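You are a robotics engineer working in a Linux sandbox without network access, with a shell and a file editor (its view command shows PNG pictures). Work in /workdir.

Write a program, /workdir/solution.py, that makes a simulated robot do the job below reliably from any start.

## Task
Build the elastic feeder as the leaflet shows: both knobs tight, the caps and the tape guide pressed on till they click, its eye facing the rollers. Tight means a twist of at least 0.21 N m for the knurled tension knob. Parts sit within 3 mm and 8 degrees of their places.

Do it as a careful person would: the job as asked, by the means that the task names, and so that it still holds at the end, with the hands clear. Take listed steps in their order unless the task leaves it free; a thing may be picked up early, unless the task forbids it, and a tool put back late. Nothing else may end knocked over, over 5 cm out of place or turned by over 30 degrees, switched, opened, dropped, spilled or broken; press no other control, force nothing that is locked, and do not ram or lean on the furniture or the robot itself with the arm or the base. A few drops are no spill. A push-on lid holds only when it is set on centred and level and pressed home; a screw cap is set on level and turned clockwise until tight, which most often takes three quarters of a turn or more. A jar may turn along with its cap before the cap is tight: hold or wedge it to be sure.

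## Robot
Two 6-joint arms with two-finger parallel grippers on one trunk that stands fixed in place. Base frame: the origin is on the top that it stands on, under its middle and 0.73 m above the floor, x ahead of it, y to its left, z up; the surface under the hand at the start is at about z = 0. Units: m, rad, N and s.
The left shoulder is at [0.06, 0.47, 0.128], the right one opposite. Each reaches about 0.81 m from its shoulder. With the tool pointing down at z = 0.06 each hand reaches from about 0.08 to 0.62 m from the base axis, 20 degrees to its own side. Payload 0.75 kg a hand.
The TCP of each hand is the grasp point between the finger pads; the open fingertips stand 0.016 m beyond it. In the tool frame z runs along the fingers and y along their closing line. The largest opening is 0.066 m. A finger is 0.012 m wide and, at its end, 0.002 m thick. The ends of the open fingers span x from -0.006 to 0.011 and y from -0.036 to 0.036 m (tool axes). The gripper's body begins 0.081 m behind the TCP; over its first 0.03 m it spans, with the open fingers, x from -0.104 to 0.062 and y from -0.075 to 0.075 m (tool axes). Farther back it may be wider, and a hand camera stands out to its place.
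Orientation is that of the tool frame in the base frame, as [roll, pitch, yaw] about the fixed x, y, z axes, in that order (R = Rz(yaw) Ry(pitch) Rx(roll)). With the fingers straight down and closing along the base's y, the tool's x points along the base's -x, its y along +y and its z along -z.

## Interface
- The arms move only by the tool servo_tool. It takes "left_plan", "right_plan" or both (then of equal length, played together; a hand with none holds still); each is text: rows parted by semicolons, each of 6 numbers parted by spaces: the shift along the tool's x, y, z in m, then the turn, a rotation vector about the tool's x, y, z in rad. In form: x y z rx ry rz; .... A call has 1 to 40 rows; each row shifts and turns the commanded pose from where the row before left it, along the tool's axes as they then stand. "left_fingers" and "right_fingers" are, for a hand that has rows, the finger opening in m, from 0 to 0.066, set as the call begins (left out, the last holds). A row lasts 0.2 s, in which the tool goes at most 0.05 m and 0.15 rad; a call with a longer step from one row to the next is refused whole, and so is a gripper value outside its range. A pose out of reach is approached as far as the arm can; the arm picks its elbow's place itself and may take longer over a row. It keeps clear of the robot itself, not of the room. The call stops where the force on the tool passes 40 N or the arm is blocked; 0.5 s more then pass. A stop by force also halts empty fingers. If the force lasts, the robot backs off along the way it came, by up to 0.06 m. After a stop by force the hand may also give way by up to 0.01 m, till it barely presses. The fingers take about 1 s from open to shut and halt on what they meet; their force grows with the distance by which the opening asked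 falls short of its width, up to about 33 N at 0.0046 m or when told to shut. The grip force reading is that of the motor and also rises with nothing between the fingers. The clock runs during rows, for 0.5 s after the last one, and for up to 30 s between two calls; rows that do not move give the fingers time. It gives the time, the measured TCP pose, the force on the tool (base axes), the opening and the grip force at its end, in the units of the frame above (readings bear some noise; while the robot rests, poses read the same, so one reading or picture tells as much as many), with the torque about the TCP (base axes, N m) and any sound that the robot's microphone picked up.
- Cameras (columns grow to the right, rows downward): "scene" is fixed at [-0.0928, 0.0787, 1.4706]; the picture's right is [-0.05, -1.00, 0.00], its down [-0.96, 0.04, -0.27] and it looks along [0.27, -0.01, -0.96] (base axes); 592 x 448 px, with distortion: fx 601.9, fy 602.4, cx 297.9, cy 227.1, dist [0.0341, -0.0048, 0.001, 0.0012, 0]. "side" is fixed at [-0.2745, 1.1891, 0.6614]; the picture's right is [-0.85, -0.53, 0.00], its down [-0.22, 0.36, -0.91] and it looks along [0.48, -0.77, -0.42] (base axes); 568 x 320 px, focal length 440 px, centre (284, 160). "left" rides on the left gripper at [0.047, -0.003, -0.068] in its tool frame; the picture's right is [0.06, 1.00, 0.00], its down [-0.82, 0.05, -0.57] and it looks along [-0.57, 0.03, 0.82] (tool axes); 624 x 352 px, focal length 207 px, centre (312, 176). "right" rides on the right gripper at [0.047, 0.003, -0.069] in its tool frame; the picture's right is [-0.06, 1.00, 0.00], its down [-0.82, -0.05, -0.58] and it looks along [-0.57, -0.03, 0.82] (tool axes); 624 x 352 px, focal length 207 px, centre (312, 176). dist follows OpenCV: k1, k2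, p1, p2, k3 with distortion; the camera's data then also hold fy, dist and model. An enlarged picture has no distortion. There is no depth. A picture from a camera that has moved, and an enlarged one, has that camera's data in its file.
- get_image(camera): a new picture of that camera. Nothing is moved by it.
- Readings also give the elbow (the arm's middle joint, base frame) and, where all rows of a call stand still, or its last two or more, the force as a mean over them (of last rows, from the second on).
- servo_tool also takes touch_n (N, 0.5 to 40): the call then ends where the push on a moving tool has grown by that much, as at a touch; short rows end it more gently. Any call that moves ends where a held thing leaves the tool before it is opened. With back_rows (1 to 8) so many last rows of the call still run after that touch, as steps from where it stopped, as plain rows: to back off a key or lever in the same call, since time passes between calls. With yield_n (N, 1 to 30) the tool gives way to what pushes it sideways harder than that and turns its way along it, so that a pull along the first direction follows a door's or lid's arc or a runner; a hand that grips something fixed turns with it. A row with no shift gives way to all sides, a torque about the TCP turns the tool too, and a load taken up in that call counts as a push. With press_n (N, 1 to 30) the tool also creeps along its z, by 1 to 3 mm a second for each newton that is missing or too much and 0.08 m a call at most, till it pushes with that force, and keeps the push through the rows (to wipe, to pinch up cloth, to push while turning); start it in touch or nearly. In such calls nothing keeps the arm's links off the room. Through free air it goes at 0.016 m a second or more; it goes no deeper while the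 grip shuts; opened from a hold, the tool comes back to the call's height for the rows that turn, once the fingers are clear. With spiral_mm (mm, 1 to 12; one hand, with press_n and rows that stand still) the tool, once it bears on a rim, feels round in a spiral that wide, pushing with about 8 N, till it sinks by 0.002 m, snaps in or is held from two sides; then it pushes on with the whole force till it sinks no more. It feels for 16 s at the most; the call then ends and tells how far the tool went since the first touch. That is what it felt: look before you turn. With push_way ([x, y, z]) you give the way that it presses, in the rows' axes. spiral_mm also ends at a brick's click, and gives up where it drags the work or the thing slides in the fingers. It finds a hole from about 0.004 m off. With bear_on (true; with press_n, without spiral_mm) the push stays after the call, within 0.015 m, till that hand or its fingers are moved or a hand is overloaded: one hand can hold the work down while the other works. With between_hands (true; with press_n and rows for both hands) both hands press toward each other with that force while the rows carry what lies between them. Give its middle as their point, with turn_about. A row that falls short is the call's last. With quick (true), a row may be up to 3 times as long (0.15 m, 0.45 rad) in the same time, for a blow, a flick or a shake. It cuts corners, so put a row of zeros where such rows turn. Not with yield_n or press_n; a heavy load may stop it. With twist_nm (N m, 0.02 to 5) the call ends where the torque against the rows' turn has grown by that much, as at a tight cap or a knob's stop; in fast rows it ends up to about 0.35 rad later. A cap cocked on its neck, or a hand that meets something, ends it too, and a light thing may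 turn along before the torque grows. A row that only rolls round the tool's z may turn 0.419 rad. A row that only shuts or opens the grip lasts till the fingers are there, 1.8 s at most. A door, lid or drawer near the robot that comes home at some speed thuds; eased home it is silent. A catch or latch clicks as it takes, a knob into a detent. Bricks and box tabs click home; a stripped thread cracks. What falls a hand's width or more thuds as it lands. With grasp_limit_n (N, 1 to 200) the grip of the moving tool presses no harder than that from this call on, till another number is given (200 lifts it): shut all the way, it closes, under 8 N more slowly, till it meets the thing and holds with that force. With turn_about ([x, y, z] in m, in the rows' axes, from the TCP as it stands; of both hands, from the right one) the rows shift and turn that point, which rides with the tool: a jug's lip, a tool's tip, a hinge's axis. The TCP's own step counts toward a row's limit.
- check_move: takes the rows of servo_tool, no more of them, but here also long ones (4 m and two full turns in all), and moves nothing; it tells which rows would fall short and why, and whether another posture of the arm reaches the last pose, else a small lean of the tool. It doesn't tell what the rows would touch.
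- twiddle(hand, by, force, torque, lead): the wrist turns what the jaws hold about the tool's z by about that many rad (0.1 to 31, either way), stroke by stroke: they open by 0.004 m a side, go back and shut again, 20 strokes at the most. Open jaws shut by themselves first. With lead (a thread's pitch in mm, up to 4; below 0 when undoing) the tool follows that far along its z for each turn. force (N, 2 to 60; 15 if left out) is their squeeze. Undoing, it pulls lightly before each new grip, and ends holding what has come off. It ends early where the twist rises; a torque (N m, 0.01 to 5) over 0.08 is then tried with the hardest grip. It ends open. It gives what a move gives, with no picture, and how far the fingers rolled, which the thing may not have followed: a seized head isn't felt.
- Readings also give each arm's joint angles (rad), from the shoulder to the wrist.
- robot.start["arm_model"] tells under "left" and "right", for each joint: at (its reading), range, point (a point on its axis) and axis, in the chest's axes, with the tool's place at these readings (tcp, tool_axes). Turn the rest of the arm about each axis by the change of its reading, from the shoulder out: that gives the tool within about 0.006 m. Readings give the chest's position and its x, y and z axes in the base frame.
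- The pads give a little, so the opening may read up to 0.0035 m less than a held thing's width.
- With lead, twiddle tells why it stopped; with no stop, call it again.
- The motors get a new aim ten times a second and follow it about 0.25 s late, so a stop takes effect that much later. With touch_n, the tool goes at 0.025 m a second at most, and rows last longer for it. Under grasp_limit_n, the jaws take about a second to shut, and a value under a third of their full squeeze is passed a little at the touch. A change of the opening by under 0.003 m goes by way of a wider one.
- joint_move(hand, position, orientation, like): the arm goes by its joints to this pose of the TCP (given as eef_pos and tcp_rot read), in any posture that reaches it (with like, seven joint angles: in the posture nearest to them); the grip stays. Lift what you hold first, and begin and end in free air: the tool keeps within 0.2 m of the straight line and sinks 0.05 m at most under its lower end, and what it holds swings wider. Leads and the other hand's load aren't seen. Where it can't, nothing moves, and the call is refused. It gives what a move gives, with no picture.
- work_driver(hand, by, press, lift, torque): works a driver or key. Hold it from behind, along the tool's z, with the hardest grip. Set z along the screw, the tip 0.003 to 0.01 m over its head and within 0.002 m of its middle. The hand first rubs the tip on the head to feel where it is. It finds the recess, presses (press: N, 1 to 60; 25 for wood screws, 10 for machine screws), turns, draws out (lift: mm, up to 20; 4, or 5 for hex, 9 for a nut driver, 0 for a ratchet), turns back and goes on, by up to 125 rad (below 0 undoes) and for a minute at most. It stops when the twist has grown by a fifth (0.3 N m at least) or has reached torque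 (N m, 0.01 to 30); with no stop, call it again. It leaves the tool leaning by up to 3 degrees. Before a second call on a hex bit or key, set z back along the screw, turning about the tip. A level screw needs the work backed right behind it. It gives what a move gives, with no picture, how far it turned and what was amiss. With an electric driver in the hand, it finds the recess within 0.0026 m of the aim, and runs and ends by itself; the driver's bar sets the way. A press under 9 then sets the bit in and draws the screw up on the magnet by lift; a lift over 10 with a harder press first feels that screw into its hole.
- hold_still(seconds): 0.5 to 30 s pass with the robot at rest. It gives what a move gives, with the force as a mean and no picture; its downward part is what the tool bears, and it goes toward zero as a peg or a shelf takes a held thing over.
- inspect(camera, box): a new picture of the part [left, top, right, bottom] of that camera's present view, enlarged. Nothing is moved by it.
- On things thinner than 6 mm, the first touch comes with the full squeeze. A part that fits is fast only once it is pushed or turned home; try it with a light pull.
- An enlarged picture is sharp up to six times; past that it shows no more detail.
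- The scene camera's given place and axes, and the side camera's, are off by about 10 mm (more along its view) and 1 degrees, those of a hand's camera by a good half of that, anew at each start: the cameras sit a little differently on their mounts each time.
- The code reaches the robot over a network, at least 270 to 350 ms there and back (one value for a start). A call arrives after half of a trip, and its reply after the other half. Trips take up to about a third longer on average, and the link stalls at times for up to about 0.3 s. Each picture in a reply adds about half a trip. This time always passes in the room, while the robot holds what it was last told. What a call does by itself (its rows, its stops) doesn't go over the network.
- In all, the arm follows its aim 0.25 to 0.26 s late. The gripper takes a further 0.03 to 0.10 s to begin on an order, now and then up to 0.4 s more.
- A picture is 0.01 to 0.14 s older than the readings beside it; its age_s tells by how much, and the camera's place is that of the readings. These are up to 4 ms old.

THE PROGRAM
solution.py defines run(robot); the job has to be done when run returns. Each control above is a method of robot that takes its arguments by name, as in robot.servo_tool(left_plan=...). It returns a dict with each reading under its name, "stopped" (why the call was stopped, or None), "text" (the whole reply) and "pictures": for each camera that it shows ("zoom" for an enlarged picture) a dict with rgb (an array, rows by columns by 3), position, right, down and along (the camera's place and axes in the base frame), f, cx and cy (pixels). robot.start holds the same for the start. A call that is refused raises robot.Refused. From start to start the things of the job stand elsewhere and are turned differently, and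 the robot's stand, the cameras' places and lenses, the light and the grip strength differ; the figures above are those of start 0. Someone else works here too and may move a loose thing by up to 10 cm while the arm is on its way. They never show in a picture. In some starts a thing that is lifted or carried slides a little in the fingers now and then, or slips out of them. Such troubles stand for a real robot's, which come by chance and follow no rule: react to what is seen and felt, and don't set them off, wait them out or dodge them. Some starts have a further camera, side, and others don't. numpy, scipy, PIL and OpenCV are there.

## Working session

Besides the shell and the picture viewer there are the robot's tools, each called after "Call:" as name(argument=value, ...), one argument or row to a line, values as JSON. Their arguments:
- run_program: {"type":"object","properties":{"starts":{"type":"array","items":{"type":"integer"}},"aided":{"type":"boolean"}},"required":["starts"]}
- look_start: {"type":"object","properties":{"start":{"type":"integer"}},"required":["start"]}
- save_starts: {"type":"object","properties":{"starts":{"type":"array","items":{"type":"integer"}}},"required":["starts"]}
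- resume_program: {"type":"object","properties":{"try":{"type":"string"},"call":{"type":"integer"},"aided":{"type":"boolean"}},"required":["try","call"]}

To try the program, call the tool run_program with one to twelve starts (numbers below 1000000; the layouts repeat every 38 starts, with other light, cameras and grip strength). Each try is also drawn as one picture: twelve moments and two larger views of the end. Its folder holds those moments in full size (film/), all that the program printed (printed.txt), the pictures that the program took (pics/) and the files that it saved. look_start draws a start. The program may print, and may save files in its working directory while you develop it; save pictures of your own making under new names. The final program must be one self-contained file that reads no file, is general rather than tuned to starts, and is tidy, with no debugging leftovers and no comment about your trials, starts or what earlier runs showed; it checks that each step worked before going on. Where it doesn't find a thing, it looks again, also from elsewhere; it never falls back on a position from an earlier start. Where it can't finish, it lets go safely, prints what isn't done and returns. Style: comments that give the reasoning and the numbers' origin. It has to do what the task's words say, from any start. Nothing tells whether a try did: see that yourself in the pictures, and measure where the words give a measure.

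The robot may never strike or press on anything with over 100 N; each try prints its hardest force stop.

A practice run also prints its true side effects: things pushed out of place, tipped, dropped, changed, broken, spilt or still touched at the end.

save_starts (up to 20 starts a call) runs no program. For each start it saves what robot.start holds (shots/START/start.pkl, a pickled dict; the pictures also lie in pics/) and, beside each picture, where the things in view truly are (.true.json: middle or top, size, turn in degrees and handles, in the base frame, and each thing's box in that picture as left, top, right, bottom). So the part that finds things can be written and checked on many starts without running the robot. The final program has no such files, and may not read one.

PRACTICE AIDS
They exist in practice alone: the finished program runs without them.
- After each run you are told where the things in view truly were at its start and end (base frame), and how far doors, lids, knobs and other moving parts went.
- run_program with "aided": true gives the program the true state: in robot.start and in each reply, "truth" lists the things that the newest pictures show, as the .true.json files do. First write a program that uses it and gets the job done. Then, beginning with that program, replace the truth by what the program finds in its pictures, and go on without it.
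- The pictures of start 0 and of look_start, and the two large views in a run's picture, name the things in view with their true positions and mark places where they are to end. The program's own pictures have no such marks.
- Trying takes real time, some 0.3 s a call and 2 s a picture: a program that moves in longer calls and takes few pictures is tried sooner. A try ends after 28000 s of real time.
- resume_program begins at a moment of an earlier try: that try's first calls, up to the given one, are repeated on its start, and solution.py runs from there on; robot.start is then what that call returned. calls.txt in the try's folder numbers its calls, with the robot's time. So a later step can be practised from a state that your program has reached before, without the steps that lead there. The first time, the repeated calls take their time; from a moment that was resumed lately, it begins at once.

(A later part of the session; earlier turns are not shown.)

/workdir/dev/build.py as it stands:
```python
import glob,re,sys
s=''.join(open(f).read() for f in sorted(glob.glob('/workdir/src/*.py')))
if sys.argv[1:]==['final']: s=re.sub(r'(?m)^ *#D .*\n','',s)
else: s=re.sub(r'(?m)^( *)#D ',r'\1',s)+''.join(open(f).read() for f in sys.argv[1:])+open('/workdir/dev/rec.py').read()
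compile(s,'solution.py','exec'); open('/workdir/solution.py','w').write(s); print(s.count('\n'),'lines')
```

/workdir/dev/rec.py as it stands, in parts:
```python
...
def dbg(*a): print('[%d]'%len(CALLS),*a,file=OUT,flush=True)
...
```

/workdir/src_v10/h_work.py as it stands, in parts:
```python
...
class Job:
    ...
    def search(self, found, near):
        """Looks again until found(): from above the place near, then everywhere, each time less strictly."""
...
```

```bash
cd /workdir; cat src/g_plan.py
```

```text
# ---------------------------------------------------------------- choosing the arm and the grip

# How far above a part's foot the fingertips stay, in mm: deep grips hold best and press in line.
TIP_HEIGHT = {"small roller": 7, "large roller": 7, "spool": 22, "guide": 8, "cap": 4.5, "knob": 3,
              "collar": 2.5, "bridge": 2, "pad": 2, "plate": 2}
# Leaning the fingers outward lengthens the reach by 0.2 m per rad; leaning them back keeps the hand off the shoulder.
TILTS = np.array([0.0, 0.12, 0.24, 0.36, 0.48, -0.26, -0.52])
ROUND = np.arange(-180, 180, 10) * DEG
# The gap between each open finger and a part: wide to take it, narrow among the pins.
WIDE_GAP, NARROW_GAP = 8 * MM, 4 * MM
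# The corners of the fingertips in the tool frame, and the most that the hand can lean before its body meets the table.
TIPS, STEEP = np.array([[-3, 0, 16], [6, 0, 16]]) * MM, 40 * DEG


def grip_on(part, yaw, tilt, ahead=0.0, bank=0.0):
    """The tool's pose in the frame of a part that it holds; ahead is off the part's middle, toward yaw, and bank a lean sideways."""
    tool = pointing_down((0, 0, 0), yaw, tilt) @ frame(turn=turn_by([bank, 0, 0]))
    tips = TIP_HEIGHT[part.kind] * MM
    held = min(part.shape.height - tips, 0.024)
    # The middle of the pads' touch lies on the part's axis. The fingers are centred 2 mm off the tool's z,
    # but a knob belongs on that z, round which the wrist rolls.
    tool[:2, 3] = -apply(tool, [0 if part.kind == "knob" else 2 * MM, 0, 0.016 - held / 2])[:2]
    tool[2, 3] = tips + abs(bank) * part.shape.radius - apply(tool, TIPS)[:, 2].min()
    return shifted(tool, about_z(yaw)[:, 0] * ahead)


def grip_across(shape, lean, yaw, tilt):
    """The tool's pose, in the frame on the table under a part with this lean, with the pads' ends on the part's middle."""
    tool = pointing_down((0, 0, 0), yaw, tilt)
    tool[:3, 3] = apply(attitude(shape, lean), UP * shape.height / 2) - apply(tool, [2 * MM, 0, 12 * MM])
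    return shifted(tool, UP * max(0, 2.5 * MM - apply(tool, TIPS)[:, 2].min()))


def rise_over(part):
    """How far the hand rises from its grip until the fingertips are level with the part's top."""
    return part.top - (2 if part.lean else TIP_HEIGHT[part.kind]) * MM


def opening_for(part, gap):
    return min(0.066, 2 * (part.shape.radius + gap))


def turns_allowed(part):
    """Yaws of a grip in the part's frame: the bridge is held across, the guide's eye must lie between the fingers."""
    if part.kind == "bridge":
        return np.array([-90, 90]) * DEG
    if part.kind == "guide":
        return np.array([-110, -100, -90, -80, -70, 70, 80, 90, 100, 110]) * DEG
    return ROUND


def stances(part, rough):
    """Pairs of a grip's (tilt, ahead, bank) and what its unsteadiness costs, the steadiest first.

    The bridge allows only two yaws. For a rough carry out of a tight place it may also be held off its middle, and with
    a bank of 0.12 rad, which takes the hand's body 12 mm aside and lifts one fingertip by only 3 mm.
    """
    odd = product(np.array([0, -20, 20, -30, 30, -40, 40]) * MM, (0, -0.12, 0.12)) if rough and part.kind == "bridge" else [(0, 0)]
    # A knob's knurled rim holds poorly in leaning fingers.
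    weights = [14 if part.kind == "knob" else 4, 0.05 / MM, 10]
    return sorted((((tilt, *rest), np.abs([tilt, *rest]) @ weights) for rest in odd for tilt in TILTS), key=lambda pair: pair[1])


class Surroundings:
    """The table as it is for one part: all else on it, with ever wider margins."""

    def __init__(self, table, part):
        self.part, self.mishaps, self.base = part, table.mishaps, table.calibration.base
        self.reliefs = [table.relief(margin, [part]) for margin in (1.5 * MM, 4 * MM, 8 * MM, 14 * MM)]

    def site(self, pose, gap=WIDE_GAP):
        return Site(self, pose, rise_over(self.part) + 0.03, gap)

    def pin_site(self, step):
        return Site(self, self.base @ step.at(step.rest), step.entry - step.rest + 0.02, NARROW_GAP)

    def free_places(self, near, count):
        """Free places on the table, at least 4 cm apart and as close as can be to all the points near."""
        relief, shape = self.reliefs[0], self.part.shape
        room = cv2.distanceTransform((relief.heights == 0).astype(np.uint8), cv2.DIST_L2, 5) * relief.CELL
        places = places_in(np.array([[0.1, -0.5], [0.56, 0.5]]), 0.01)
        # Close to its shoulder an arm has to fold up too far.
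        places = places[np.min([np.linalg.norm((places - shoulder)[:, :2], axis=1) for shoulder in SHOULDER.values()], 0) > 0.26]
        spare = room[relief.cells(places)] - shape.radius
        # Room for the fingers is worth a longer reach.
        rank = np.max([np.linalg.norm(places[:, :2] - point[:2], axis=1) for point in near], 0) - 2 * np.minimum(spare, 0.04)
        chosen = []
        for i in np.argsort(rank):
            if len(chosen) < count and spare[i] > 0.012 and all(np.linalg.norm(places[i] - other) > 0.04 for other in chosen) \
                    and self.stands(places[i]):
                chosen.append(places[i])
        return chosen

    def stands(self, place):
        """The poses in which the part has room to stand at this place."""
        poses = [on_table(*place[:2], yaw) for yaw in (np.arange(0, 180, 30) * DEG if self.part.kind in ORIENTED else [0])]
        return [pose for pose in poses if self.reliefs[2].headroom(apply(pose, self.part.shape.foot)) >= 0]

    def free_sites(self, near):
        return [self.site(pose) for place in self.free_places(near, 10) for pose in self.stands(place)]


class Site:
    """A place where a part is taken or put, with the room round it. The hand comes down to it by rise."""

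    def __init__(self, surroundings, pose, rise, gap):
        self.surroundings, self.part, self.pose, self.rise, self.gap = surroundings, surroundings.part, pose, rise, gap
        self.points = hand_points(opening_for(self.part, 0), opening_for(self.part, gap))
        self.known = {}

    def cost(self, arm, grip):
        """How awkward this grip is here, from 0 to about 8; infinite where it can't be had."""
        tool = self.pose @ grip
        q = np.array([arm.readings_at(tool), arm.readings_at(shifted(tool, UP * self.rise))])
        spare = min((q - JOINT_LOW).min(), (JOINT_HIGH - q).min())
        if spare < 0.02:
            return np.inf
        points = apply(tool, self.points)
        room = sum(relief.headroom(points) > 0 for relief in self.surroundings.reliefs)
        # What has gone wrong from one side is better tried from another.
        mishaps = sum(np.linalg.norm((tool - other)[:2, 3]) < 0.03 and np.linalg.norm(turn_of(inverse(tool) @ other)) < 0.4
                      for other in self.surroundings.mishaps)
        # Joints near their limits leave no room for corrections, and neither does a folded or nearly straight elbow.
        posture = 8 * max(0, 0.25 - spare) + max(0, 6 * (q[0, 2] - 2.5), 15 * (0.7 - q[1, 2])) + 0.1 * abs(q[0, 5])
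        return (np.inf, 6, 2, 0.5, 0)[room] + posture + 2 * mishaps

    def costs(self, arm, stance):
        """The costs of the grips in this stance, by yaw."""
        if (arm, stance) not in self.known:
            grips = [grip_on(self.part, yaw, *stance) for yaw in turns_allowed(self.part)]
            self.known[arm, stance] = np.array([self.cost(arm, grip) for grip in grips])
        return self.known[arm, stance]


class Carry:
    """The best way for one hand to take a part from source to target; its cost is infinite if there is none."""

    def __init__(self, arms, source, target, rough=False):
        self.source, self.target, self.part, self.cost = source, target, source.part, np.inf
        yaws = turns_allowed(self.part)
        # Some parts fit only one way round, or half a turn from it.
        barred = (abs(np.sin(yaws[:, None] - yaws)) > 0.01) & (self.part.kind in ORIENTED)
        for (stance, unsteady), arm in product(stances(self.part, rough), arms):
            if unsteady < self.cost and source.costs(arm, stance).min() + unsteady < self.cost:
                total = np.where(barred, np.inf, source.costs(arm, stance)[:, None] + target.costs(arm, stance) + unsteady)
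                if total.min() < self.cost:
                    first, last = yaws[list(np.unravel_index(np.argmin(total), total.shape))]
                    self.cost, self.arm, self.spin = total.min(), arm, last - first
                    self.grip, self.last_grip = grip_on(self.part, first, *stance), grip_on(self.part, last, *stance)


class Righting:
    """The best carry for a fallen part. Taken with the wrist leant toward its top and set down with the wrist leant the
    other way, it makes nearly a quarter turn. Where the hand can't lean so, it is first moved to where it can."""
    TURNS, MOVES = [(np.pi, STEEP), (0, -STEEP)], [(np.pi, 0), (0, 0)]  # the hand's yaw and tilt

    def __init__(self, arms, surroundings):
        self.part, self.cost, self.spin = surroundings.part, np.inf, 0.0
        self.source, shape = surroundings.site(self.part.pose), self.part.shape
        for arm in arms:
            spots = surroundings.free_places([self.part.position, SHOULDER[arm.side]], 20)
            for yaw, tilt in self.TURNS + self.MOVES:
                turns = [yaw] if self.part.lean == ON_SIDE else ROUND
                grips = [grip_across(shape, self.part.lean, turn, tilt) for turn in turns]
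                grip = min(grips, key=lambda grip: self.source.cost(arm, grip))
                taking, lean = self.source.cost(arm, grip) + 8 * (not tilt), self.part.lean - ON_SIDE * bool(tilt)
                last_grip = grip_across(shape, lean, yaw, -tilt)
                if taking >= self.cost:
                    continue
                for target in [surroundings.site(on_table(*spot[:2], turn)) for spot in spots for turn in ROUND[::2]]:
                    cost = taking + target.cost(arm, last_grip)
                    if lean and cost < self.cost:
                        cost += min(target.cost(arm, grip_across(shape, lean, *turn)) for turn in self.TURNS)
                    if cost < self.cost:
                        self.cost, self.arm, self.grip, self.target, self.last_grip = cost, arm, grip, target, last_grip


def plan_step(table, arms, part, step):
    """The next carry that brings this part to its seat, and the cost of all that are needed.

    Where no hand can do it well alone, the part is first put down where the other hand can take it.
    """
    surroundings, plans = Surroundings(table, part), []
    if part.lean:
        righting = Righting(arms, surroundings)
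        return righting.cost + 10, righting, False
    target = surroundings.pin_site(step)
    for gap, surcharge in ((WIDE_GAP, 0), (NARROW_GAP, 4)):
        source = surroundings.site(part.pose, gap)
        direct = Carry(arms, source, target)
        plans.append((direct.cost + surcharge, direct))
        for spot in surroundings.free_sites(SHOULDER.values()) if direct.cost > 4 else []:
            first = Carry(arms, source, spot, rough=True)
            plans.append((first.cost + Carry(arms, spot, target).cost + 4 + surcharge, first))
        if min(cost for cost, _ in plans) < 10:
            break
    cost, carry = min(plans, key=lambda plan: plan[0])
    return cost, carry, carry.target is target


def plan_strokes(table, arms, knob, pose):
    """The arm, its tilt and its yaws, clockwise, for the longest strokes on a knob at this pose; None if there are none."""
    site, yaws = Site(Surroundings(table, knob), pose, rise_over(knob) + 0.02, WIDE_GAP), turns_allowed(knob)
    plans = []
    for arm, tilt, first in product(arms, TILTS, range(len(yaws))):
        costs = site.costs(arm, (tilt,))[(first - np.arange(len(yaws))) % len(yaws)]
        length = np.argmin(costs < 5)
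        if length > 3:
            merit = length - 10 * (tilt != 0) - 20 * abs(tilt) - 2 * costs[:length].mean()
            plans.append((merit, arm, tilt, yaws[first] - 10 * DEG * np.arange(length)))
    return max(plans, key=lambda plan: plan[0])[1:] if plans else None


# ---------------------------------------------------------------- the way there

def yaw_of(tool):
    return heading(tool[:3, 1]) - np.pi / 2


def route(arm, goal, points, roomy, tight):
    """Tool poses from where the arm is to goal: round its shoulder, and as high as things on the way need.

    Beside things too tall to pass over, the relief with the tight margin counts in place of the roomy one.
    """
    start, pivot = arm.aimed_pose, SHOULDER[arm.side]
    ends = []
    for T in (start, goal):
        angle, waist = heading(T[:3, 3] - pivot), heading(T[:3, 3] - T[:3, 2] * HAND - pivot)
        ends.append([np.hypot(*(T[:2, 3] - pivot[:2])), angle, T[2, 3], wrap(yaw_of(T) - waist) + wrap(waist - angle)])
    ends = np.array(ends)
    lean = [about_z(-yaw_of(T)) @ T[:3, :3] for T in (start, goal)]
    change = ends[1] - ends[0]
    count = int(max(np.hypot(change[0], change[1] * ends[:, 0].max()) / 0.025, abs(change[1] + change[3]) / 0.1,
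                    abs(change[3]) / 0.1)) + 2
    apart = np.maximum(0, abs(np.subtract.outer(np.arange(count), np.arange(count))) - 1)
    ways = []
    for inward in (0, 0.04, 0.08, 0.14, 0.22):
        poses, lift, blocked = [], [], 0
        for share in np.linspace(0, 1, count):
            r, angle, z, yaw = ends[0] + change * share
            r -= inward * min(1, 1.5 * np.sin(np.pi * share))
            turn = about_z(angle + yaw) @ lean[0] @ turn_by(turn_of(lean[0].T @ lean[1]) * share)
            poses.append(frame((pivot[0] + r * np.cos(angle), pivot[1] + r * np.sin(angle), z), turn))
            below = apply(poses[-1], points)
            # Any loose part may have been moved, so the way also clears the tallest of them everywhere.
            gaps = [np.minimum(relief.gaps(below), below[:, 2] - SHAPES["spool"].top) for relief in (roomy, tight)]
            # No lift clears the robot's pole: such a way only counts as a bad one.
            blocked += sum(gap.min() < -0.4 for gap in gaps)
            needs = [0.015 - gap[gap > -0.4].min(initial=0.015) for gap in gaps]
            lift.append(needs[int(needs[0] > needs[1] + 0.12)])
        # Rise one step early and sink one late, and no steeper than 1 in 1.
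        lift = (np.array(lift) - 0.025 * apart).max(1)
        poses = [shifted(T, UP * min(up, 0.3)) for T, up in zip(poses, lift)]
        ways.append((lift.max() + 0.3 * inward + 0.2 * blocked + 0.05 * sum(not arm.reaches(T) for T in poses), poses))
    return min(ways, key=lambda way: way[0])[1]
```

```bash
cd /workdir; cat > dev/shutf.py <<'E'
import re,glob,collections,numpy as np
st=collections.defaultdict(list)
for f in sorted(glob.glob('runs/03[0-3]_*/dbg.txt')):
    L=open(f).read().split('\n'); kind=None; tilt=0
    for i,l in enumerate(L):
        m=re.search(r'\] measure ([a-z ]+) \[.* z (\S+)',l)
        if m: kind=m.group(1); z=float(m.group(2)); at=i
        m=re.search(r'== .*tilt (\S+)',l)
        if m: tilt=float(m.group(1))
        m=re.search(r'\. [lr] 5 \[([^\]]*)\] err \[([^\]]*)\] F \[([^\]]*)\] w (\S+)',l)
        if m and kind and i-at<5:
            p=[float(x) for x in m.group(1).split()];F=[float(x) for x in m.group(3).split()]
            st[kind].append((F[2],p[2],z,tilt,f.split('/')[1],l[:7],'stopped' in l)); kind=None
for k,v in st.items():
    F=np.array([x[0] for x in v]); print(k,len(v),'Fz pct',np.percentile(F,[50,75,90,97,100]))
for x in sorted(sum([[ (*y,k) for y in v] for k,v in st.items()],[]))[::-1][:25]: print(x)
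E
python dev/shutf.py; grep -l "passed its limit" runs/*/dbg.txt
```

```text
small roller 61 Fz pct [5.  6.  6.  6.2 8. ]
large roller 32 Fz pct [ 5.    6.    8.8   9.21 12.  ]
bridge 34 Fz pct [6.   6.75 7.   8.   8.  ]
cap 61 Fz pct [ 6.   6.   8.   8.4 10. ]
guide 30 Fz pct [5.   6.   7.   7.13 8.  ]
pad 59 Fz pct [ 5.    7.    8.4  12.56 19.  ]
plate 58 Fz pct [ 6.    8.   11.   12.58 14.  ]
spool 61 Fz pct [ 7.  8.  9.  9. 10.]
collar 58 Fz pct [ 5.    6.75  7.    9.   11.  ]
knob 74 Fz pct [ 5.    7.    9.   12.81 18.  ]
(19.0, 17.0, -1.6, 0.24, '033_start208', '[355]  ', False, 'pad')
(18.0, 21.0, 0.3, 0.24, '032_start157', '[796]  ', False, 'knob')
(17.0, 18.0, -1.4, 0.24, '033_start208', '[342]  ', True, 'pad')
(16.0, 22.0, 1.2, 0.24, '033_start206', '[684]  ', False, 'knob')
(14.0, 19.0, 1.3, 0.0, '033_start195', '[381]  ', False, 'plate')
(14.0, 19.0, 1.0, 0.0, '030_start24', '[447]  ', False, 'plate')
(13.0, 17.0, -1.0, 0.0, '032_start60', '[659]  ', False, 'knob')
(12.0, 23.0, 2.9, 0.0, '033_start215', '[834]  ', False, 'knob')
(12.0, 22.0, -0.1, 0.0, '033_start203', '[98]   ', False, 'large roller')
(12.0, 19.0, 1.4, 0.0, '030_start119', '[394]  ', False, 'plate')
(12.0, 18.0, 0.3, 0.0, '032_start157', '[447]  ', False, 'plate')
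(11.0, 25.0, 8.3, 0.0, '030_start24', '[300]  ', False, 'pad')
(11.0, 21.0, 1.5, 0.0, '030_start24', '[559]  ', False, 'collar')
(11.0, 20.0, 0.9, 0.24, '033_start208', '[420]  ', False, 'plate')
(11.0, 20.0, 0.8, 0.0, '033_start215', '[685]  ', False, 'knob')
(11.0, 18.0, 1.6, 0.0, '033_start203', '[287]  ', False, 'pad')
(11.0, 18.0, 0.4, 0.0, '032_start60', '[446]  ', False, 'plate')
(11.0, 17.0, -0.3, 0.26, '033_start206', '[493]  ', False, 'plate')
(10.0, 38.0, 0.4, 0.26, '033_start200', '[577]  ', False, 'spool')
(10.0, 25.0, 1.7, 0.24, '033_start206', '[254]  ', False, 'cap')
(10.0, 20.0, 1.7, 0.0, '030_start24', '[407]  ', False, 'plate')
(10.0, 19.0, 1.4, 0.0, '032_start157', '[412]  ', False, 'plate')
(10.0, 19.0, -0.3, 0.0, '033_start206', '[825]  ', False, 'knob')
(10.0, 19.0, -1.2, 0.0, '033_start206', '[282]  ', False, 'cap')
(10.0, 18.0, 0.2, 0.0, '033_start206', '[418]  ', False, 'pad')
runs/014_start17/dbg.txt
runs/014_start4/dbg.txt
runs/028_start23/dbg.txt
runs/033_start208/dbg.txt
```

```bash
cd /workdir; python dev/undef.py; python dev/build.py final; wc solution.py; grep -n "#D\|dbg\|KEEP\|note_\|pickle\|open(\|truth\|np.save\|imwrite" solution.py; awk 'length>130{print FILENAME": "FNR": "length}' solution.py; python -c "import solution; print('ok')"; grep -n -i "trial\|start [0-9]\|earlier\|run \|layout\|practice" solution.py; python -m pyflakes solution.py 2>&1 | head
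```

```text
undefined set()
attrs ['CDLL', 'all', 'any', 'append', 'as_euler', 'as_matrix', 'as_rotvec', 'astype', 'copy', 'default_rng', 'dump', 'findall', 'format_exc', 'from_euler', 'from_matrix', 'from_rotvec', 'get', 'get_image', 'hold_still', 'inspect', 'inv', 'items', 'join', 'joint_move', 'mallopt', 'max', 'mean', 'min', 'norm', 'pop', 'process_time', 'reduce', 'remove', 'reshape', 'round', 'servo_tool', 'setdefault', 'solve', 'sort', 'sum', 'svd', 'time', 'tolist', 'transpose', 'values']
unused []
2268 lines
  2268  15299 118247 solution.py
solution.py: 1343: 133
solution.py: 1385: 131
ok
264:        run = np.arange(2 * MM - half[1 - axis], half[1 - axis] - 1.5 * MM, 2 * MM)
896:    """For each pose, 0 to 1: how well these edges lie on changes of colour that run their way, give or take blur."""
python3.13: No module named pyflakes
```

```bash
cd /workdir; cat src/d_shapes.py src/e_find.py | grep -v '#D '
```

```text
# ---------------------------------------------------------------- the parts' shapes

def ring(radius, height, count=48, at=(0, 0)):
    """Points round a level circle, with its directions and its outward sides."""
    angle = np.arange(count) * 2 * np.pi / count
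    outward = np.stack([np.cos(angle), np.sin(angle), 0 * angle], 1)
    return outward * np.reshape(radius, (-1, 1)) + np.outer(height, UP) + [*at, 0], np.cross(UP, outward), outward


def line(start, end, outward, count):
    start, end = np.asarray(start, float), np.asarray(end, float)
    points = start + (end - start) * (np.arange(count)[:, None] + 0.5) / count
    return points, np.tile(unit(end - start), (count, 1)), np.tile(outward, (count, 1))


def joined(edges):
    return [np.vstack(column) for column in zip(*edges)]


def upright_sides(profile, eye):
    """The two lines along which the eye sees past each longer upright stretch of a turned part's side."""
    edges = []
    for (radius, low), (_, high) in zip(profile, profile[1:]):
        for sign in (-1, 1) if high - low > 5 * MM and np.hypot(*eye[:2]) > 1.1 * radius else ():
            side = about_z(heading(eye) + sign * np.arccos(radius / np.hypot(*eye[:2])))[:, 0]
            edges.append(line(side * radius + UP * low, side * radius + UP * high, side, int((high - low) / (3 * MM))))
    return edges


# How far the axis of a part that has fallen leans from upright.
ON_SIDE, ON_HEAD = np.pi / 2, np.pi


def attitude(shape, lean):
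    """The frame of a part that rests with this lean, in the frame on the table under its middle; its top leans toward x."""
    turn = about_y(lean)
    return frame(UP * (shape.radius if lean == ON_SIDE else shape.height / 2) - turn @ UP * shape.height / 2, turn)


def hull(shape):
    return np.vstack([shape.foot, shape.foot + UP * shape.top])


class Round:
    """A turned part. Its frame is at the middle of its foot, z along its axis.

    profile: its corners (radius, height) in mm, from the foot up the side and in across the top to the bore or axis.
    underside: those that only show from below. leans: the ways in which it can rest that can be told apart.
    """
    yaws = [0.0]

    def __init__(self, colour, profile, underside=(), leans=(0, ON_SIDE)):
        self.colour, self.profile, self.leans = colour, np.array(profile) * MM, leans
        self.underside = np.array(underside or [(profile[-1][0], 0)]) * MM
        self.radius, self.height = self.profile.max(0)
        self.top, self.hole, self.rim = self.height, self.profile[-1, 0], self.profile[np.argmax(self.profile[:, 1]), 0]
        self.face = joined([ring(self.hole + (self.rim - self.hole) * share, self.height, 12) for share in (0.35, 0.75)])[0]
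        self.bores, self.foot = np.array([[0, 0, self.height]]), ring(self.radius, 0, 24)[0]
        # The cross-section in cells of 0.1 mm, a little shrunk, tells which edges the part itself hides.
        section = np.zeros((800, 800), np.uint8)
        cv2.fillPoly(section, [np.round(np.vstack([self.profile, [self.hole, 0]]) / (0.1 * MM)).astype(np.int32)], 1)
        self.solid = cv2.erode(section, np.ones((3, 3), np.uint8)) > 0

    def covers(self, x, y, margin):
        return np.hypot(x, y) < self.radius + margin

    def unhidden(self, edges, eye):
        points = edges[0]
        rays = points[:, None] + unit(eye - points)[:, None] * np.geomspace(0.3 * MM, 0.06, 24)[:, None]
        cells = np.clip(np.array([rays[..., 2], np.hypot(rays[..., 0], rays[..., 1])]) / (0.1 * MM), 0, 799).round().astype(int)
        return [column[~(self.solid[tuple(cells)] & (rays[..., 2] > 0)).any(1)] for column in edges]

    def silhouette(self, eye):
        return joined([ring(*limb(self.profile, ring(1, 0)[2] @ eye, eye[2]))] + upright_sides(self.profile, eye))

    def outline(self, eye):
        """The edges that show from afar: the silhouette, the near rim of the top, and the bore."""
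        rim = ring(self.rim, self.height)
        edges = [self.silhouette(eye), [column[rim[2] @ eye > self.radius] for column in rim]]
        return joined(edges + ([ring(*self.profile[-1], 20)] if self.hole else []))

    def details(self, eye):
        """All the edges that show close up."""
        corners = np.vstack([self.profile, self.underside]) if eye[2] < 0 else self.profile
        rings = [ring(radius, height, 48 if radius > 6 * MM else 24) for radius, height in corners if radius]
        return self.unhidden(joined(rings + upright_sides(self.profile, eye)), eye)


class Guide(Round):
    """The tape guide: a round body and, along its y, an eye of wire."""

    def __init__(self):
        super().__init__("yellow", [(9, 0), (9, 15.5), (9, 21.5), (7, 24.2), (0, 24.2)], [(3.5, 0)])
        self.top = 44.5 * MM
        # The wire hides the middle of the top, so the colour is taken at the shoulder.
        self.face = ring(7.5 * MM, 22 * MM, 16)[0]

    @staticmethod
    def wire(eye):
        edges = []
        # The eye's four straight stretches in mm: its top, its bottom and its two sides.
        for ends in (((0, -7, 42.6), (0, 7, 42.6)), ((0, -7, 25.2), (0, 7, 25.2)),
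                     ((0, 11, 29), (0, 11, 39)), ((0, -11, 29), (0, -11, 39))):
            points, along, _ = line(*np.array(ends) * MM, UP, 10)
            side = unit(np.cross(along, points - eye))
            edges += [(points + side * sign * 1.2 * MM, along, side * sign) for sign in (-1, 1)]
        return joined(edges)


class Bridge:
    """The bar over the rollers; its holes lie along its y. Its sides mirror the table, so only its top is used."""
    colour, yaws, leans = "metal", np.arange(0, 180, 6) * DEG, (0,)
    half, height, top, hole, radius = np.array([11, 56]) * MM, 9 * MM, 9 * MM, 3.5 * MM, 11 * MM
    bores = np.array([(0, y, 9) for y in (-42, 0, 42)]) * MM
    face = np.array([(x, y, 9) for x in (-7, 7) for y in np.linspace(-52, 52, 12)]) * MM
    foot = np.array([(x, y, 0) for x in (-11, 0, 11) for y in np.linspace(-56, 56, 15)]) * MM

    def covers(self, x, y, margin):
        return (abs(x) < self.half[0] + margin) & (abs(y) < self.half[1] + margin)

    def silhouette(self, eye):
        x, y, z = *(self.half - 0.4 * MM), self.height - 0.2 * MM
        return joined([line((sign * x, 0.003 - y, z), (sign * x, y - 0.003, z), (sign, 0, 0), 28) for sign in (-1, 1)]
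                      + [line((0.003 - x, sign * y, z), (x - 0.003, sign * y, z), (0, sign, 0), 10) for sign in (-1, 1)])

    def outline(self, eye):
        return joined([self.silhouette(eye)] + [ring(self.hole, self.height - 0.6 * MM, 20, bore[:2]) for bore in self.bores])

    details = outline


def washer(radius, height, hole, bevel=0.6):
    return [(radius - bevel, 0), (radius, bevel), (radius, height - bevel), (radius - bevel, height),
            (hole + bevel, height), (hole, height - bevel)]


def reel(radius, height, hole, waist, flange, bevel=0.6):
    """A washer with a narrower waist between two flanges."""
    corners = washer(radius, height, hole, bevel)
    groove = [(radius, flange), (waist, flange + 0.8), (waist, height - flange - 0.8), (radius, height - flange)]
    return corners[:2] + groove + corners[2:]


# Sizes as measured in enlarged pictures from the hands.
SHAPES = {
    "small roller": Round("white", reel(12, 30, 3.5, 10.8, 3)),
    "large roller": Round("orange", reel(16, 30, 3.5, 14.8, 3)),
    "bridge": Bridge(),
    "cap": Round("red", [(8, 0), (8, 13), (5, 17), (0, 17)], [(3.5, 0)], (0, ON_SIDE, ON_HEAD)),
    "guide": Guide(),
    "pad": Round("red", washer(16, 8, 4.5)),
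    "plate": Round("metal", washer(29, 9, 4.5)),
    "spool": Round("card", reel(28, 51.2, 4.5, 26.5, 1.5, 0.2)),
    "collar": Round("blue", washer(13, 12, 4.5)),
    "knob": Round("black", [(14.9, 3.7), (14.55, 15), (4.4, 15)], [(9, 3.7), (9, 0), (4.4, 0)], (0, ON_SIDE, ON_HEAD)),
}
ORIENTED = ("bridge", "guide")  # all other parts are the same however they are turned


# ---------------------------------------------------------------- a shape in a picture

def seen_at(picture, poses, points):
    """Pixels of the same points for many poses of their thing in the camera."""
    return picture.pixels(points @ poses[:, :3, :3].transpose(0, 2, 1) + poses[:, None, :3, 3])


def edge_match(picture, poses, edges, coarse):
    """For each pose, 0 to 1: how well these edges lie on changes of colour, give or take coarse."""
    points, _, outward = edges
    pixel = poses[0, 2, 3] / picture.focal[0]
    gap = max(0.6 * coarse, 1.1 * pixel)
    image = picture.smoothed(gap / pixel / 2)
    inner, outer = (seen_at(picture, poses, points + outward * sign * gap) for sign in (-1, 1))
    change = np.linalg.norm(picture.sample(outer, image) - picture.sample(inner, image), axis=-1)
    return (change / (change + 1.5) * picture.shows(inner, 1) * picture.shows(outer, 1)).mean(1)


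def best_pose(picture, shape, guess, shifts, coarse):
    """Of the guess (thing in camera) with these shifts, the pose where outline and colours fit best, and its score."""
    poses = np.tile(guess, (len(shifts), 1, 1))
    poses[:, :3, 3] += shifts @ guess[:3, :3].T
    eye, colour = inverse(guess)[:3, 3], picture.likeness(shape.colour)
    points, _, outward = shape.silhouette(eye)
    score = edge_match(picture, poses, shape.outline(eye), coarse)
    face = seen_at(picture, poses, shape.face)
    score += picture.sample(face, colour).mean(1)
    # The colour should end at the silhouette. Card is so like the wood that for it the bore counts more.
    beside = picture.sample(seen_at(picture, poses, points + outward * 3.5 * MM), colour).mean(1)
    score -= beside * (0.3 if shape.colour == "card" else 1)
    if shape.hole and shape.colour != "black":
        # A bore looks unlike the top round it.
        top, bore = (picture.sample(at, picture.tint).mean(1) for at in (face, seen_at(picture, poses, shape.bores)))
        score -= (0.8 if shape.colour == "card" else 0.4) * np.clip(1 - np.linalg.norm(top - bore, axis=1) / 0.35, 0, 1)
    return poses[np.argmax(score)], score.max() / 2


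def steps_of(*spans):
    """All steps small(six) made of these six spans' values."""
    return np.stack(np.meshgrid(*spans, indexing="ij"), -1).reshape(-1, 6).astype(float)


def span(reach, step):
    return np.arange(-round(reach / step), round(reach / step) + 1) * step


def grid(reach, step, heights=(0,)):
    return steps_of(span(reach, step), span(reach, step), heights, 0, 0, 0)[:, :3]


def stepped(pose, steps):
    """The pose after each of many steps small(six)."""
    poses = np.tile(np.eye(4), (len(steps), 1, 1))
    poses[:, :3, 3], poses[:, :3, :3] = steps[:, :3], Rotation.from_rotvec(steps[:, 3:]).as_matrix()
    return pose @ poses


def crispness(picture, poses, edges, blur):
    """For each pose, 0 to 1: how well these edges lie on changes of colour that run their way, give or take blur."""
    middle = poses[len(poses) // 2]
    changes = picture.changes(max(1.0, blur * picture.focal[0] / middle[2, 3]))
    x, y = edge_normals(picture, middle, *edges)[1].T
    at = seen_at(picture, poses, edges[0])
    xx, xy, yy = np.moveaxis(picture.sample(at, changes), -1, 0)
    across = np.maximum(xx * x * x + 2 * xy * x * y + yy * y * y, 0)
    change = np.maximum(np.sqrt(across) - 1.5 * np.sqrt(np.maximum(xx + yy - across, 0)), 0)
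    return (change / (change + 0.4)).sum(1) / np.maximum(picture.shows(at).sum(1), 0.7 * len(x))


def fit_shape(picture, shape, expected, steps, spread, pivot=np.eye(4)):
    """The pose (thing in camera) near the expected one whose edges fit best, and its crispness.

    Poses are steps small(six) about pivot, a frame on the thing. The best few of the given steps are each refined
    by drawing others round them, again and again like the best of the last draw. A step beyond its likely spread
    costs a little score: one picture tells depth and lean poorly, so these stay unless the edges insist.
    """
    def poses(six):
        return stepped(expected @ pivot, six) @ inverse(pivot)

    def merit(six, edges, blur):
        return crispness(picture, poses(six), edges, blur) - 0.015 * np.log1p((six / spread) ** 2).sum(1)

    random, fits, spread = np.random.default_rng(0), [], np.maximum(spread, 1e-6)
    scores = merit(steps, shape.details(inverse(expected)[:3, 3]), 0.6 * MM)
    while len(fits) < 3 and scores.max() > 0:
        first = steps[np.argmax(scores)]
        scores[np.linalg.norm((poses(steps) - poses(first[None]))[:, :2, 3], axis=1) < 1.6 * MM] = 0
        edges = shape.details(inverse(poses(first[None])[0])[:3, 3])
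        best = first + random.normal(size=(25, 6)) * np.minimum(spread, [0.7 * MM] * 3 + [0.02] * 3)
        for blur in np.array([0.5, 0.5, 0.3, 0.3, 0.3, 0.15, 0.15, 0.15, 0.15]) * MM:
            draws = best.mean(0) + random.normal(size=(150, 25)) @ (best - best.mean(0)) / 4.5
            best = draws[np.argsort(-merit(draws, edges, blur))[:25]]
        step = best.mean(0)[None]
        fits.append((merit(step, edges, blur)[0], poses(step)[0], crispness(picture, poses(step), edges, blur)[0]))
    _, pose, score = max(fits, key=lambda fit: fit[0], default=(0, expected, 0.0))
    # One hole further on, the bridge's sides and two of its holes still fit; that mustn't be the better fit.
    for bore in shape.bores[::2] if isinstance(shape, Bridge) else []:
        other = pose @ frame(bore * [1, 1, 0])
        if crispness(picture, other[None], shape.details(inverse(other)[:3, 3]), 0.15 * MM)[0] > score + 0.03:
            return pose, 0.0
    return pose, score


def fit_resting(picture, shape, place, lean, slack):
    """The crispness and the frame on the table (in the camera) of a part that rests with this lean near place."""
    turns = lean == ON_SIDE or isinstance(shape, Bridge)
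    steps = steps_of(span(slack, MM), span(slack, MM), 0, 0, 0, span(6 * DEG * turns, 6 * DEG if lean else 1 * DEG))
    pivot = inverse(attitude(shape, lean))
    pose, score = fit_shape(picture, shape, inverse(picture.pose) @ place @ inverse(pivot), steps,
                            [0.02, 0.02, 0.8 * MM, 0.002, 0.002, 0.2 * turns], pivot)
    return score, pose @ pivot


def turn_to_eye(picture, pose, span):
    """The guide's pose (in the camera), turned about its axis by at most span so that its y lies along the eye."""
    poses = np.array([pose @ frame(turn=about_z(yaw)) for yaw in np.arange(-span, span, 1.5 * DEG)])
    return poses[np.argmax([edge_match(picture, T[None], Guide.wire(inverse(T)[:3, 3]), 0.8 * MM)[0] for T in poses])]


def winding_shade(picture, pose):
    """How bright a spool's winding is (about -1.4 black, -0.25 white), or None where its flange hides it."""
    eye, shape = inverse(pose)[:3, 3], SHAPES["spool"]
    if np.hypot(*eye[:2]) < shape.radius + 0.1 * eye[2]:
        return None
    points = np.array([about_z(heading(eye) + a)[:, 0] * 26 * MM + UP * z for a in (-0.2, 0, 0.2) for z in (0.014, 0.02, 0.026)])
    at = seen_at(picture, pose[None], points)
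    return float(np.median(picture.sample(at, picture.tint)[..., 2])) if picture.shows(at).all() else None


# ---------------------------------------------------------------- finding things

# Where things may lie, as (x, y) from and to, and the cell of a view from above.
AREA, CELL = np.array([[0.0, -0.72], [0.74, 0.72]]), 2.5 * MM


def around(position, reach):
    return np.array([position[:2] - reach, position[:2] + reach])


def places_in(area, step):
    return np.stack(np.meshgrid(*[np.arange(a, b + step / 2, step) for a, b in area.T], [0.0]), -1).reshape(-1, 3)


def cells_shown(picture, area=AREA):
    """The grid of places on the table, within area, that covers this picture."""
    coarse = places_in(area, 0.02) + UP * 0.02
    local = apply(inverse(picture.pose), coarse)
    shown = coarse[picture.shows(picture.pixels(local), -20) & (local[:, 2] > 0.02)]
    if not len(shown):
        return None
    spans = [np.arange(a - 0.04, b + 0.04, CELL) for a, b in zip(shown.min(0)[:2], shown.max(0)[:2])]
    return np.stack(np.meshgrid(*spans, [0.0], indexing="ij"), -1)[:, :, 0]


def stands_out(layer, covers, yaws, reach):
    """For each cell: how much more of layer lies on a shape centred there than round it, and the best yaw."""
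    x, y = np.mgrid[-reach:reach + 1, -reach:reach + 1] * CELL
    scores = []
    for yaw in yaws:
        u, v = x * np.cos(yaw) + y * np.sin(yaw), y * np.cos(yaw) - x * np.sin(yaw)
        inside, beside = covers(u, v, -1 * MM), covers(u, v, 8 * MM) & ~covers(u, v, 2.5 * MM)
        scores.append(cv2.filter2D(layer, -1, inside / inside.sum() - beside / beside.sum(), borderType=cv2.BORDER_CONSTANT))
    return np.max(scores, 0), np.asarray(yaws)[np.argmax(scores, 0)]


def find_base(picture):
    """The base's place (x, y, yaw), as the green oblong of its size; its direction is still open."""
    cells = cells_shown(picture)
    layer = picture.sample(picture.project(cells + UP * BASE_TOP), picture.likeness("green"))
    score, yaw = stands_out(layer, lambda x, y, margin: (abs(x) < BASE_HALF[0] + margin) & (abs(y) < BASE_HALF[1] + margin),
                            np.arange(0, 180, 3) * DEG, 68)
    best = np.unravel_index(np.argmax(score), score.shape)
    return np.r_[cells[best][:2], yaw[best]] if score[best] > 0.45 else None


def lettering(picture, pose):
    """Above 0 if the base (pose in the camera) lies as thought, below if half a turn round: its name is at -x, -y."""
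    points = np.array([(x, y, BASE_TOP / MM) for y in (-55, -53, -51, -45, -43, -41) for x in range(-130, -36, 2)]) * MM
    verdict = 0
    for sign in (1, -1):
        at = seen_at(picture, pose[None], points * [sign, sign, 1])
        name, beside = picture.sample(at, picture.tint)[0, :, 2].reshape(2, -1)
        clear = picture.shows(at).reshape(2, -1).all(0) & (picture.sample(at, picture.likeness("green")).reshape(2, -1)[1] > 0.5)
        verdict += sign * np.clip(name - beside, -0.2, 0.5) @ clear / len(clear)
    return verdict


# The leaflet is an A3 card that leans back: how far its top is behind its lower edge, half its width, its height.
LEAFLET = np.array([0.153, 0.2125, 0.255])


def find_leaflet(pictures):
    """The frame at the middle of the leaflet's lower edge, from where card meets wood there and up its sides."""
    marks = [((0.03, across, 0.03), (-0.06, across, 0)) for across in np.linspace(-0.95, 0.95, 14)]
    marks += [((up, 0.97 * sign, up), (up, 1.04 * sign, up)) for up in np.linspace(0.03, 0.3, 6) for sign in (-1, 1)]
    card, beside = np.array(marks).transpose(1, 0, 2) * LEAFLET
    places = np.array([on_table(x, y, yaw) for x in np.arange(0.35, 0.7, 0.01) for y in np.arange(-0.36, 0.36, 0.01)
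                       for yaw in np.arange(-6, 7, 3) * DEG])
    score = 0
    for picture in pictures:
        poses = inverse(picture.pose) @ places
        score += (picture.sample(seen_at(picture, poses, card), picture.likeness("not wood"))
                  * picture.sample(seen_at(picture, poses, beside), picture.likeness("wood"))).mean(1)
    return places[np.argmax(score)] if score.max() > 0.6 else None


def on_top(picture, pose, radius):
    """Whether a circle round this place shows mostly wood or the base, unlike one beyond the table's edge."""
    at = picture.project(apply(pose, ring(radius, 0)[0]))[None]
    return sum(picture.sample(at, picture.likeness(colour)).mean() for colour in ("wood", "green")) > 0.55


def find_parts(picture, kinds, level, area=AREA):
    """[(score, kind, pose)] for whatever looks like an upright part of these kinds; level(xy) is the height there."""
    cells, found = cells_shown(picture, area), []
    for kind in kinds if cells is not None else []:
        shape = SHAPES[kind]
        at = picture.project(cells + UP * shape.height)
        layer = picture.sample(at, picture.likeness(shape.colour))
        score, yaw = stands_out(layer, shape.covers, shape.yaws, 26 if kind == "bridge" else 15)
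        if kind == "spool":
            # Card is nearly the colour of the wood; the dark bore in its middle marks a spool better.
            light = picture.sample(at, picture.tint)[..., 2].copy()
            bore = cv2.blur(light, (9, 9)) - cv2.GaussianBlur(light, (0, 0), 0.8)
            score = np.minimum(bore, 1) * (cv2.blur(layer, (15, 15)) > 0.4)
        peaks = np.argwhere((score == cv2.dilate(score, np.ones((5, 5)))) & (score > 0.25))
        for i, j in sorted(peaks, key=lambda peak: -score[tuple(peak)])[:6]:
            guess = inverse(picture.pose) @ frame(cells[i, j] + UP * level(cells[i, j]), about_z(yaw[i, j]))
            pose, quality = max((best_pose(picture, shape, guess @ frame(turn=about_z(turn)), grid(10 * MM, 2 * MM), 2 * MM)
                                 for turn in (np.array([-3, 0, 3]) * DEG if kind == "bridge" else [0])), key=lambda fit: fit[1])
            pose, quality = best_pose(picture, shape, pose, grid(1.5 * MM, 0.75 * MM), 1.5 * MM)
            found.append((quality, kind, picture.pose @ pose))
    return found
```

```bash
cd /workdir; cat src/f_table.py | grep -v '#D '; sed -n '/def mount/,$p' src/b_base.py | grep -v '#D '; head -12 src/c_arm.py
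```

```text
# ---------------------------------------------------------------- the job, as the leaflet gives it

# The base's pins in its own frame, x toward the rollers: (x, y, radius, top) in mm, measured in close pictures.
PINS = {name: np.array(size) * MM for name, size in {
    "front pin": (64, -42, 3, 60.5), "middle pin": (64, 0, 3, 52.5), "back pin": (64, 42, 3, 60.5), "end pin": (120, 0, 3, 26),
    "outer spindle": (-98, 12, 4, 104.5), "inner spindle": (-18, 12, 4, 104.5)}.items()}
# At this height a spindle's thread ends on its thicker shank.
LEDGE = 89 * MM


class Step:
    """One part onto one pin. height: where its foot ends, in mm; the stack under it adds up to that."""

    def __init__(self, kind, pin, height, winding=None):
        self.kind, self.pin, self.winding = kind, pin, winding
        self.seat = frame((*PINS[pin][:2], height * MM))
        # Where the part first meets a pin: the bridge goes over the two taller ones first.
        self.entry = PINS["front pin" if kind == "bridge" else pin][3]
        # Where its foot comes to rest: a knob sinks only 3.2 mm, to the start of its thread.
        self.rest = self.entry - 3.2 * MM if kind == "knob" else height * MM
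        self.clicks = kind in ("cap", "guide")

    def at(self, height):
        """The frame, on the base, of the part on its pin at this height."""
        return frame((*self.seat[:2, 3], height))

    def __str__(self):
        return "the %s on the %s" % (" ".join(filter(None, [self.winding, self.kind])), self.pin)


STEPS = [Step("small roller", "front pin", 13), Step("large roller", "middle pin", 13), Step("small roller", "back pin", 13),
         Step("bridge", "middle pin", 43),
         Step("cap", "front pin", 52), Step("cap", "back pin", 52),
         Step("guide", "end pin", 13),
         Step("pad", "outer spindle", 13), Step("pad", "inner spindle", 13),
         Step("plate", "outer spindle", 21), Step("plate", "inner spindle", 21),
         Step("spool", "outer spindle", 30, "black"), Step("spool", "inner spindle", 30, "white"),
         Step("collar", "outer spindle", 82), Step("collar", "inner spindle", 82),
         Step("knob", "outer spindle", 94), Step("knob", "inner spindle", 94)]


class Part:
    def __init__(self, kind, pose, score):
        self.kind, self.shape, self.pose, self.score = kind, SHAPES[kind], pose, score
        self.step = None  # set from the moment that it heads for its pin
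        self.lean, self.doubtful = 0, True  # doubtful: it may have fallen since its last close look
        self.shades = []
        self.crispness = 0.0  # of the last look at it in the hand
        self.presses_due = 3

    @property
    def position(self):
        return self.pose[:3, 3]

    @property
    def top(self):
        return 2 * self.shape.radius if self.lean == ON_SIDE else self.shape.top

    @property
    def winding(self):
        if not self.shades:
            return None
        return "black" if np.median(self.shades) < -0.9 else "white"

    def overlaps(self, other):
        for a, b in ((self, other), (other, self)):
            x, y, _ = apply(inverse(a.pose), b.position)
            if a.shape.covers(x, y, b.shape.radius - 4 * MM):
                return True
        return False

    def seen(self, picture, pose):
        """Takes over a sighting (its frame on the table, in the camera). Of upright parts, only two have a direction."""
        if self.kind == "guide" and not self.lean:
            pose = turn_to_eye(picture, pose, 90 * DEG)
        if self.kind == "spool":
            shade = winding_shade(picture, pose @ attitude(self.shape, self.lean))
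            self.shades += [] if shade is None else [shade]
        pose, yaw = picture.pose @ pose, heading(self.pose[:, 0])
        if self.lean == ON_SIDE:
            yaw = heading(pose[:, 0])
        elif self.kind in ORIENTED:
            # Half a turn changes nothing about them.
            yaw += wrap(2 * (heading(pose[:, 0]) - yaw)) / 2
        self.pose = frame((*pose[:2, 3], self.position[2]), about_z(yaw))

    def left_at(self, pose):
        """Notes how the part will come to rest when it is let go on the table in this pose."""
        self.lean, self.doubtful = min(self.shape.leans, key=lambda lean: abs(lean - np.arccos(np.clip(pose[2, 2], -1, 1)))), True
        self.pose = on_table(*apply(pose, UP * self.shape.height / 2)[:2], heading(pose[:, 2 if self.lean == ON_SIDE else 0]))


# ---------------------------------------------------------------- what stands in the way

class Relief:
    """The height of everything on the table, each thing widened by a margin."""
    CORNER, CELL = np.array([-0.3, -1.0]), 2 * MM

    def __init__(self, margin):
        self.margin, self.heights = margin, np.zeros((650, 1000), np.float32)

    def add_post(self, at, radius, top):
        middle = (np.asarray(at[:2]) - self.CORNER) / self.CELL
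        radius = (radius + self.margin) / self.CELL
        low, high = np.maximum(middle - radius, 0).astype(int), np.maximum(middle + radius + 2, 0).astype(int)
        window = self.heights[low[0]:high[0], low[1]:high[1]]
        i, j = np.indices(window.shape)
        np.maximum(window, top * (np.hypot(i + low[0] - middle[0], j + low[1] - middle[1]) <= radius), out=window)

    def add_block(self, pose, half, top):
        corners = apply(pose, np.array([[1, 1, 0], [1, -1, 0], [-1, -1, 0], [-1, 1, 0]]) * [*(half + self.margin), 0])
        layer = np.zeros_like(self.heights)
        cv2.fillConvexPoly(layer, np.round((corners[:, :2] - self.CORNER) / self.CELL)[:, ::-1].astype(np.int32), float(top))
        np.maximum(self.heights, layer, out=self.heights)

    def add_part(self, part, pose):
        if part.kind == "bridge":
            self.add_block(pose, part.shape.half, pose[2, 3] + part.top)
        else:
            # The guide's eye is wider than its body.
            radius = 13 * MM if part.kind == "guide" else part.shape.radius
            length = (part.shape.top - part.shape.height / 2) * (part.lean == ON_SIDE)
            self.add_post(pose[:3, 3], np.hypot(radius, length), pose[2, 3] + part.top)

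    def cells(self, points):
        cells = np.round((points[:, :2] - self.CORNER) / self.CELL).astype(int)
        return tuple(np.clip(cells, 0, np.array(self.heights.shape) - 1).T)

    def gaps(self, points):
        return points[:, 2] - self.heights[self.cells(points)]

    def headroom(self, points):
        """How far the lowest of these points is above what lies under it."""
        return self.gaps(points).min()

    def hides(self, point, eye):
        along = np.arange(0, min(0.6, np.linalg.norm(eye - point)), self.CELL)
        return self.headroom(point + unit(eye - point) * along[:, None]) < 0


def lattice(xs, ys, z):
    return np.array([(x, y, z) for x in xs for y in ys], float) * MM


# The gripper's underside in the tool frame: the body, the camera's housing, the bracket opposite, the wrist,
# and the flanks that come low when the hand leans.
BODY = np.vstack([lattice(np.linspace(-36, 36, 10), np.linspace(-75, 75, 19), -80),
                  lattice(np.linspace(38, 66, 5), np.linspace(-13, 13, 4), -61),
                  lattice(np.linspace(-106, -40, 9), np.linspace(-26, 26, 7), -85),
                  lattice(np.linspace(-115, 45, 9), np.linspace(-45, 45, 5), -150),
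                  lattice(np.linspace(-50, 50, 5), np.linspace(-50, 50, 5), -220)]
                 + [lattice([-115], np.linspace(-26, 26, 5), z) for z in (-100, -115, -130)]
                 + [lattice([66], np.linspace(-20, 20, 4), z) for z in (-75, -90, -110, -130)]
                 + [lattice([-36, 36], np.linspace(-75, 75, 10), z) for z in (-100, -120)])
# A finger's outer side: (z, from x, to x, thickness) in mm; it grows from the tip toward the body.
FINGER = [(16, -3, 8, 3), (8, -6, 11, 6), (0, -8, 13, 10), (-10, -11, 16, 14), (-20, -14, 19, 18),
          (-40, -22, 25, 26), (-60, -25, 25, 26)]


def hand_points(*openings):
    fingers = [lattice(np.linspace(x0, x1, 5), [sign * (opening / MM / 2 + y) for sign in (-1, 1) for y in (1, thick)], z)
               for z, x0, x1, thick in FINGER for opening in openings]
    return np.vstack([BODY] + fingers)


# The score from which a sighting counts. The guide's wire and the spools' wood-like card lower theirs.
SURE = {kind: {"guide": 0.5, "spool": 0.66}.get(kind, 0.76) for kind in SHAPES}
# The crispness from which a close look counts. The bridge's long straight sides fit half well in many places.
CRISP = {kind: 0.6 if kind == "bridge" else 0.33 for kind in SHAPES}


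class Table:
    """What is known of the things on the table."""

    def __init__(self, calibration):
        self.calibration, self.leaflet = calibration, None
        self.loose, self.fitted = [], []
        self.refuted = []  # sightings that a close look didn't bear out
        self.mishaps = []  # tool poses at which the present step has gone wrong

    def wanted(self, kind):
        return sum(step.kind == kind for step in STEPS) - sum(part.kind == kind for part in self.fitted)

    def missing(self):
        return [kind for kind in SHAPES if sum(part.kind == kind for part in self.loose) < self.wanted(kind)]

    def assign(self, part, step):
        """Counts a part as fitted in this step or, with no step, as not fitted after all."""
        part.step = step
        self.fitted = [other for other in self.fitted if other is not part] + ([part] if step else [])

    def level(self, position):
        """The height of what a part here stands on."""
        return BASE_TOP if (abs(apply(inverse(self.calibration.base), position)[:2]) < BASE_HALF).all() else 0.0

    def relief(self, margin, without=()):
        relief, base = Relief(margin), self.calibration.base
        relief.add_block(base, BASE_HALF, BASE_TOP)
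        for x, y, radius, top in PINS.values():
            relief.add_post(apply(base, [x, y, 0]), radius, top)
        for part in self.loose + self.fitted:
            if part not in without:
                relief.add_part(part, part.pose if part.step is None else base @ part.step.seat)
        # The robot's own pole and feet.
        relief.add_post((0.03, 0), 0.06, 0.04)
        relief.add_post((0.03, 0), 0.03, 1.0)
        for shoulder in SHOULDER.values():
            # The robot keeps its hands 0.1 m from a shoulder's axis.
            relief.add_post(shoulder, 0.1, 0.17)
        if self.leaflet is not None:
            # A stair over the sloping card, and the prop behind it.
            back, half, high = LEAFLET
            for share in np.arange(0, 1, 1 / 12):
                front = share * back
                relief.add_block(self.leaflet @ frame((0.15 + front / 2, 0, 0)), np.array([0.15 - front / 2, half + 5 * MM]),
                                 high * (share + 1 / 12))
        return relief

    def absorb(self, picture, area=AREA, lenience=0.0):
        """Brings the list of loose parts up to date with what this picture shows of the area.

        lenience lowers the score that a missing part needs: one that has fallen looks only roughly like its kind.
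        """
        screen, eye = self.relief(1 * MM, self.loose), picture.pose[:3, 3]
        sightings = find_parts(picture, [kind for kind in SHAPES if self.wanted(kind)], self.level, area)
        taken = []
        for score, kind, pose in sorted(sightings, key=lambda sighting: -sighting[0]):
            new = Part(kind, pose, score)
            refuted = sum(part.kind == kind and new.overlaps(part) and score < part.score + 0.08 for part in self.refuted)
            if score < max(SURE[kind] - lenience * (kind in self.missing()), 0.3) or refuted > (lenience > 0) \
                    or screen.hides(apply(pose, UP * new.shape.height), eye) or any(new.overlaps(part) for part in taken):
                continue
            if score < SURE[kind] and not on_top(picture, pose, new.shape.radius + 0.015):
                continue
            # A far view can be off by more than a small part's size.
            rivals = [part for part in self.loose if new.overlaps(part)
                      or part.kind == kind and part not in taken and np.linalg.norm(part.position - new.position) < 0.03]
            if any(part.kind != kind and part.score - SURE[part.kind] > score - SURE[kind] + 0.05 for part in rivals):
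                continue
            part = next((part for part in rivals if part.kind == kind), None)
            if part is None:
                part = Part(kind, frame((0, 0, self.level(new.position))), score)
            if not part.lean:
                part.seen(picture, inverse(picture.pose) @ pose)
            part.score = max(part.score, score)
            self.loose = [other for other in self.loose if other not in rivals] + [part]
            taken.append(part)
        # A part is gone where bare wood shows all over its place.
        within = [part for part in self.loose if (abs(part.position[:2] - area.mean(0)) < (area[1] - area[0]) / 2).all()]
        for part in [part for part in within if part not in taken and part.kind != "spool"]:
            at = picture.project(apply(part.pose, grid(part.shape.radius + 6 * MM, 2 * MM, [part.shape.height])))[None]
            if picture.shows(at).all() and picture.sample(at, picture.likeness("wood")).mean() > 0.95:
                self.loose.remove(part)


# ---------------------------------------------------------------- self-calibration

# Each joint's gear has about this much play, which no calibration removes.
PLAY = np.array([0.12, 0.06, 0.06, 0.12, 0.12, 0.13]) * DEG


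class Calibration:
    """A Kalman filter over both arms' joint offsets, both hand cameras' mounts and the base's place.

    The readings are off by degrees, but by a steady angle in each joint, and every look at the base
```

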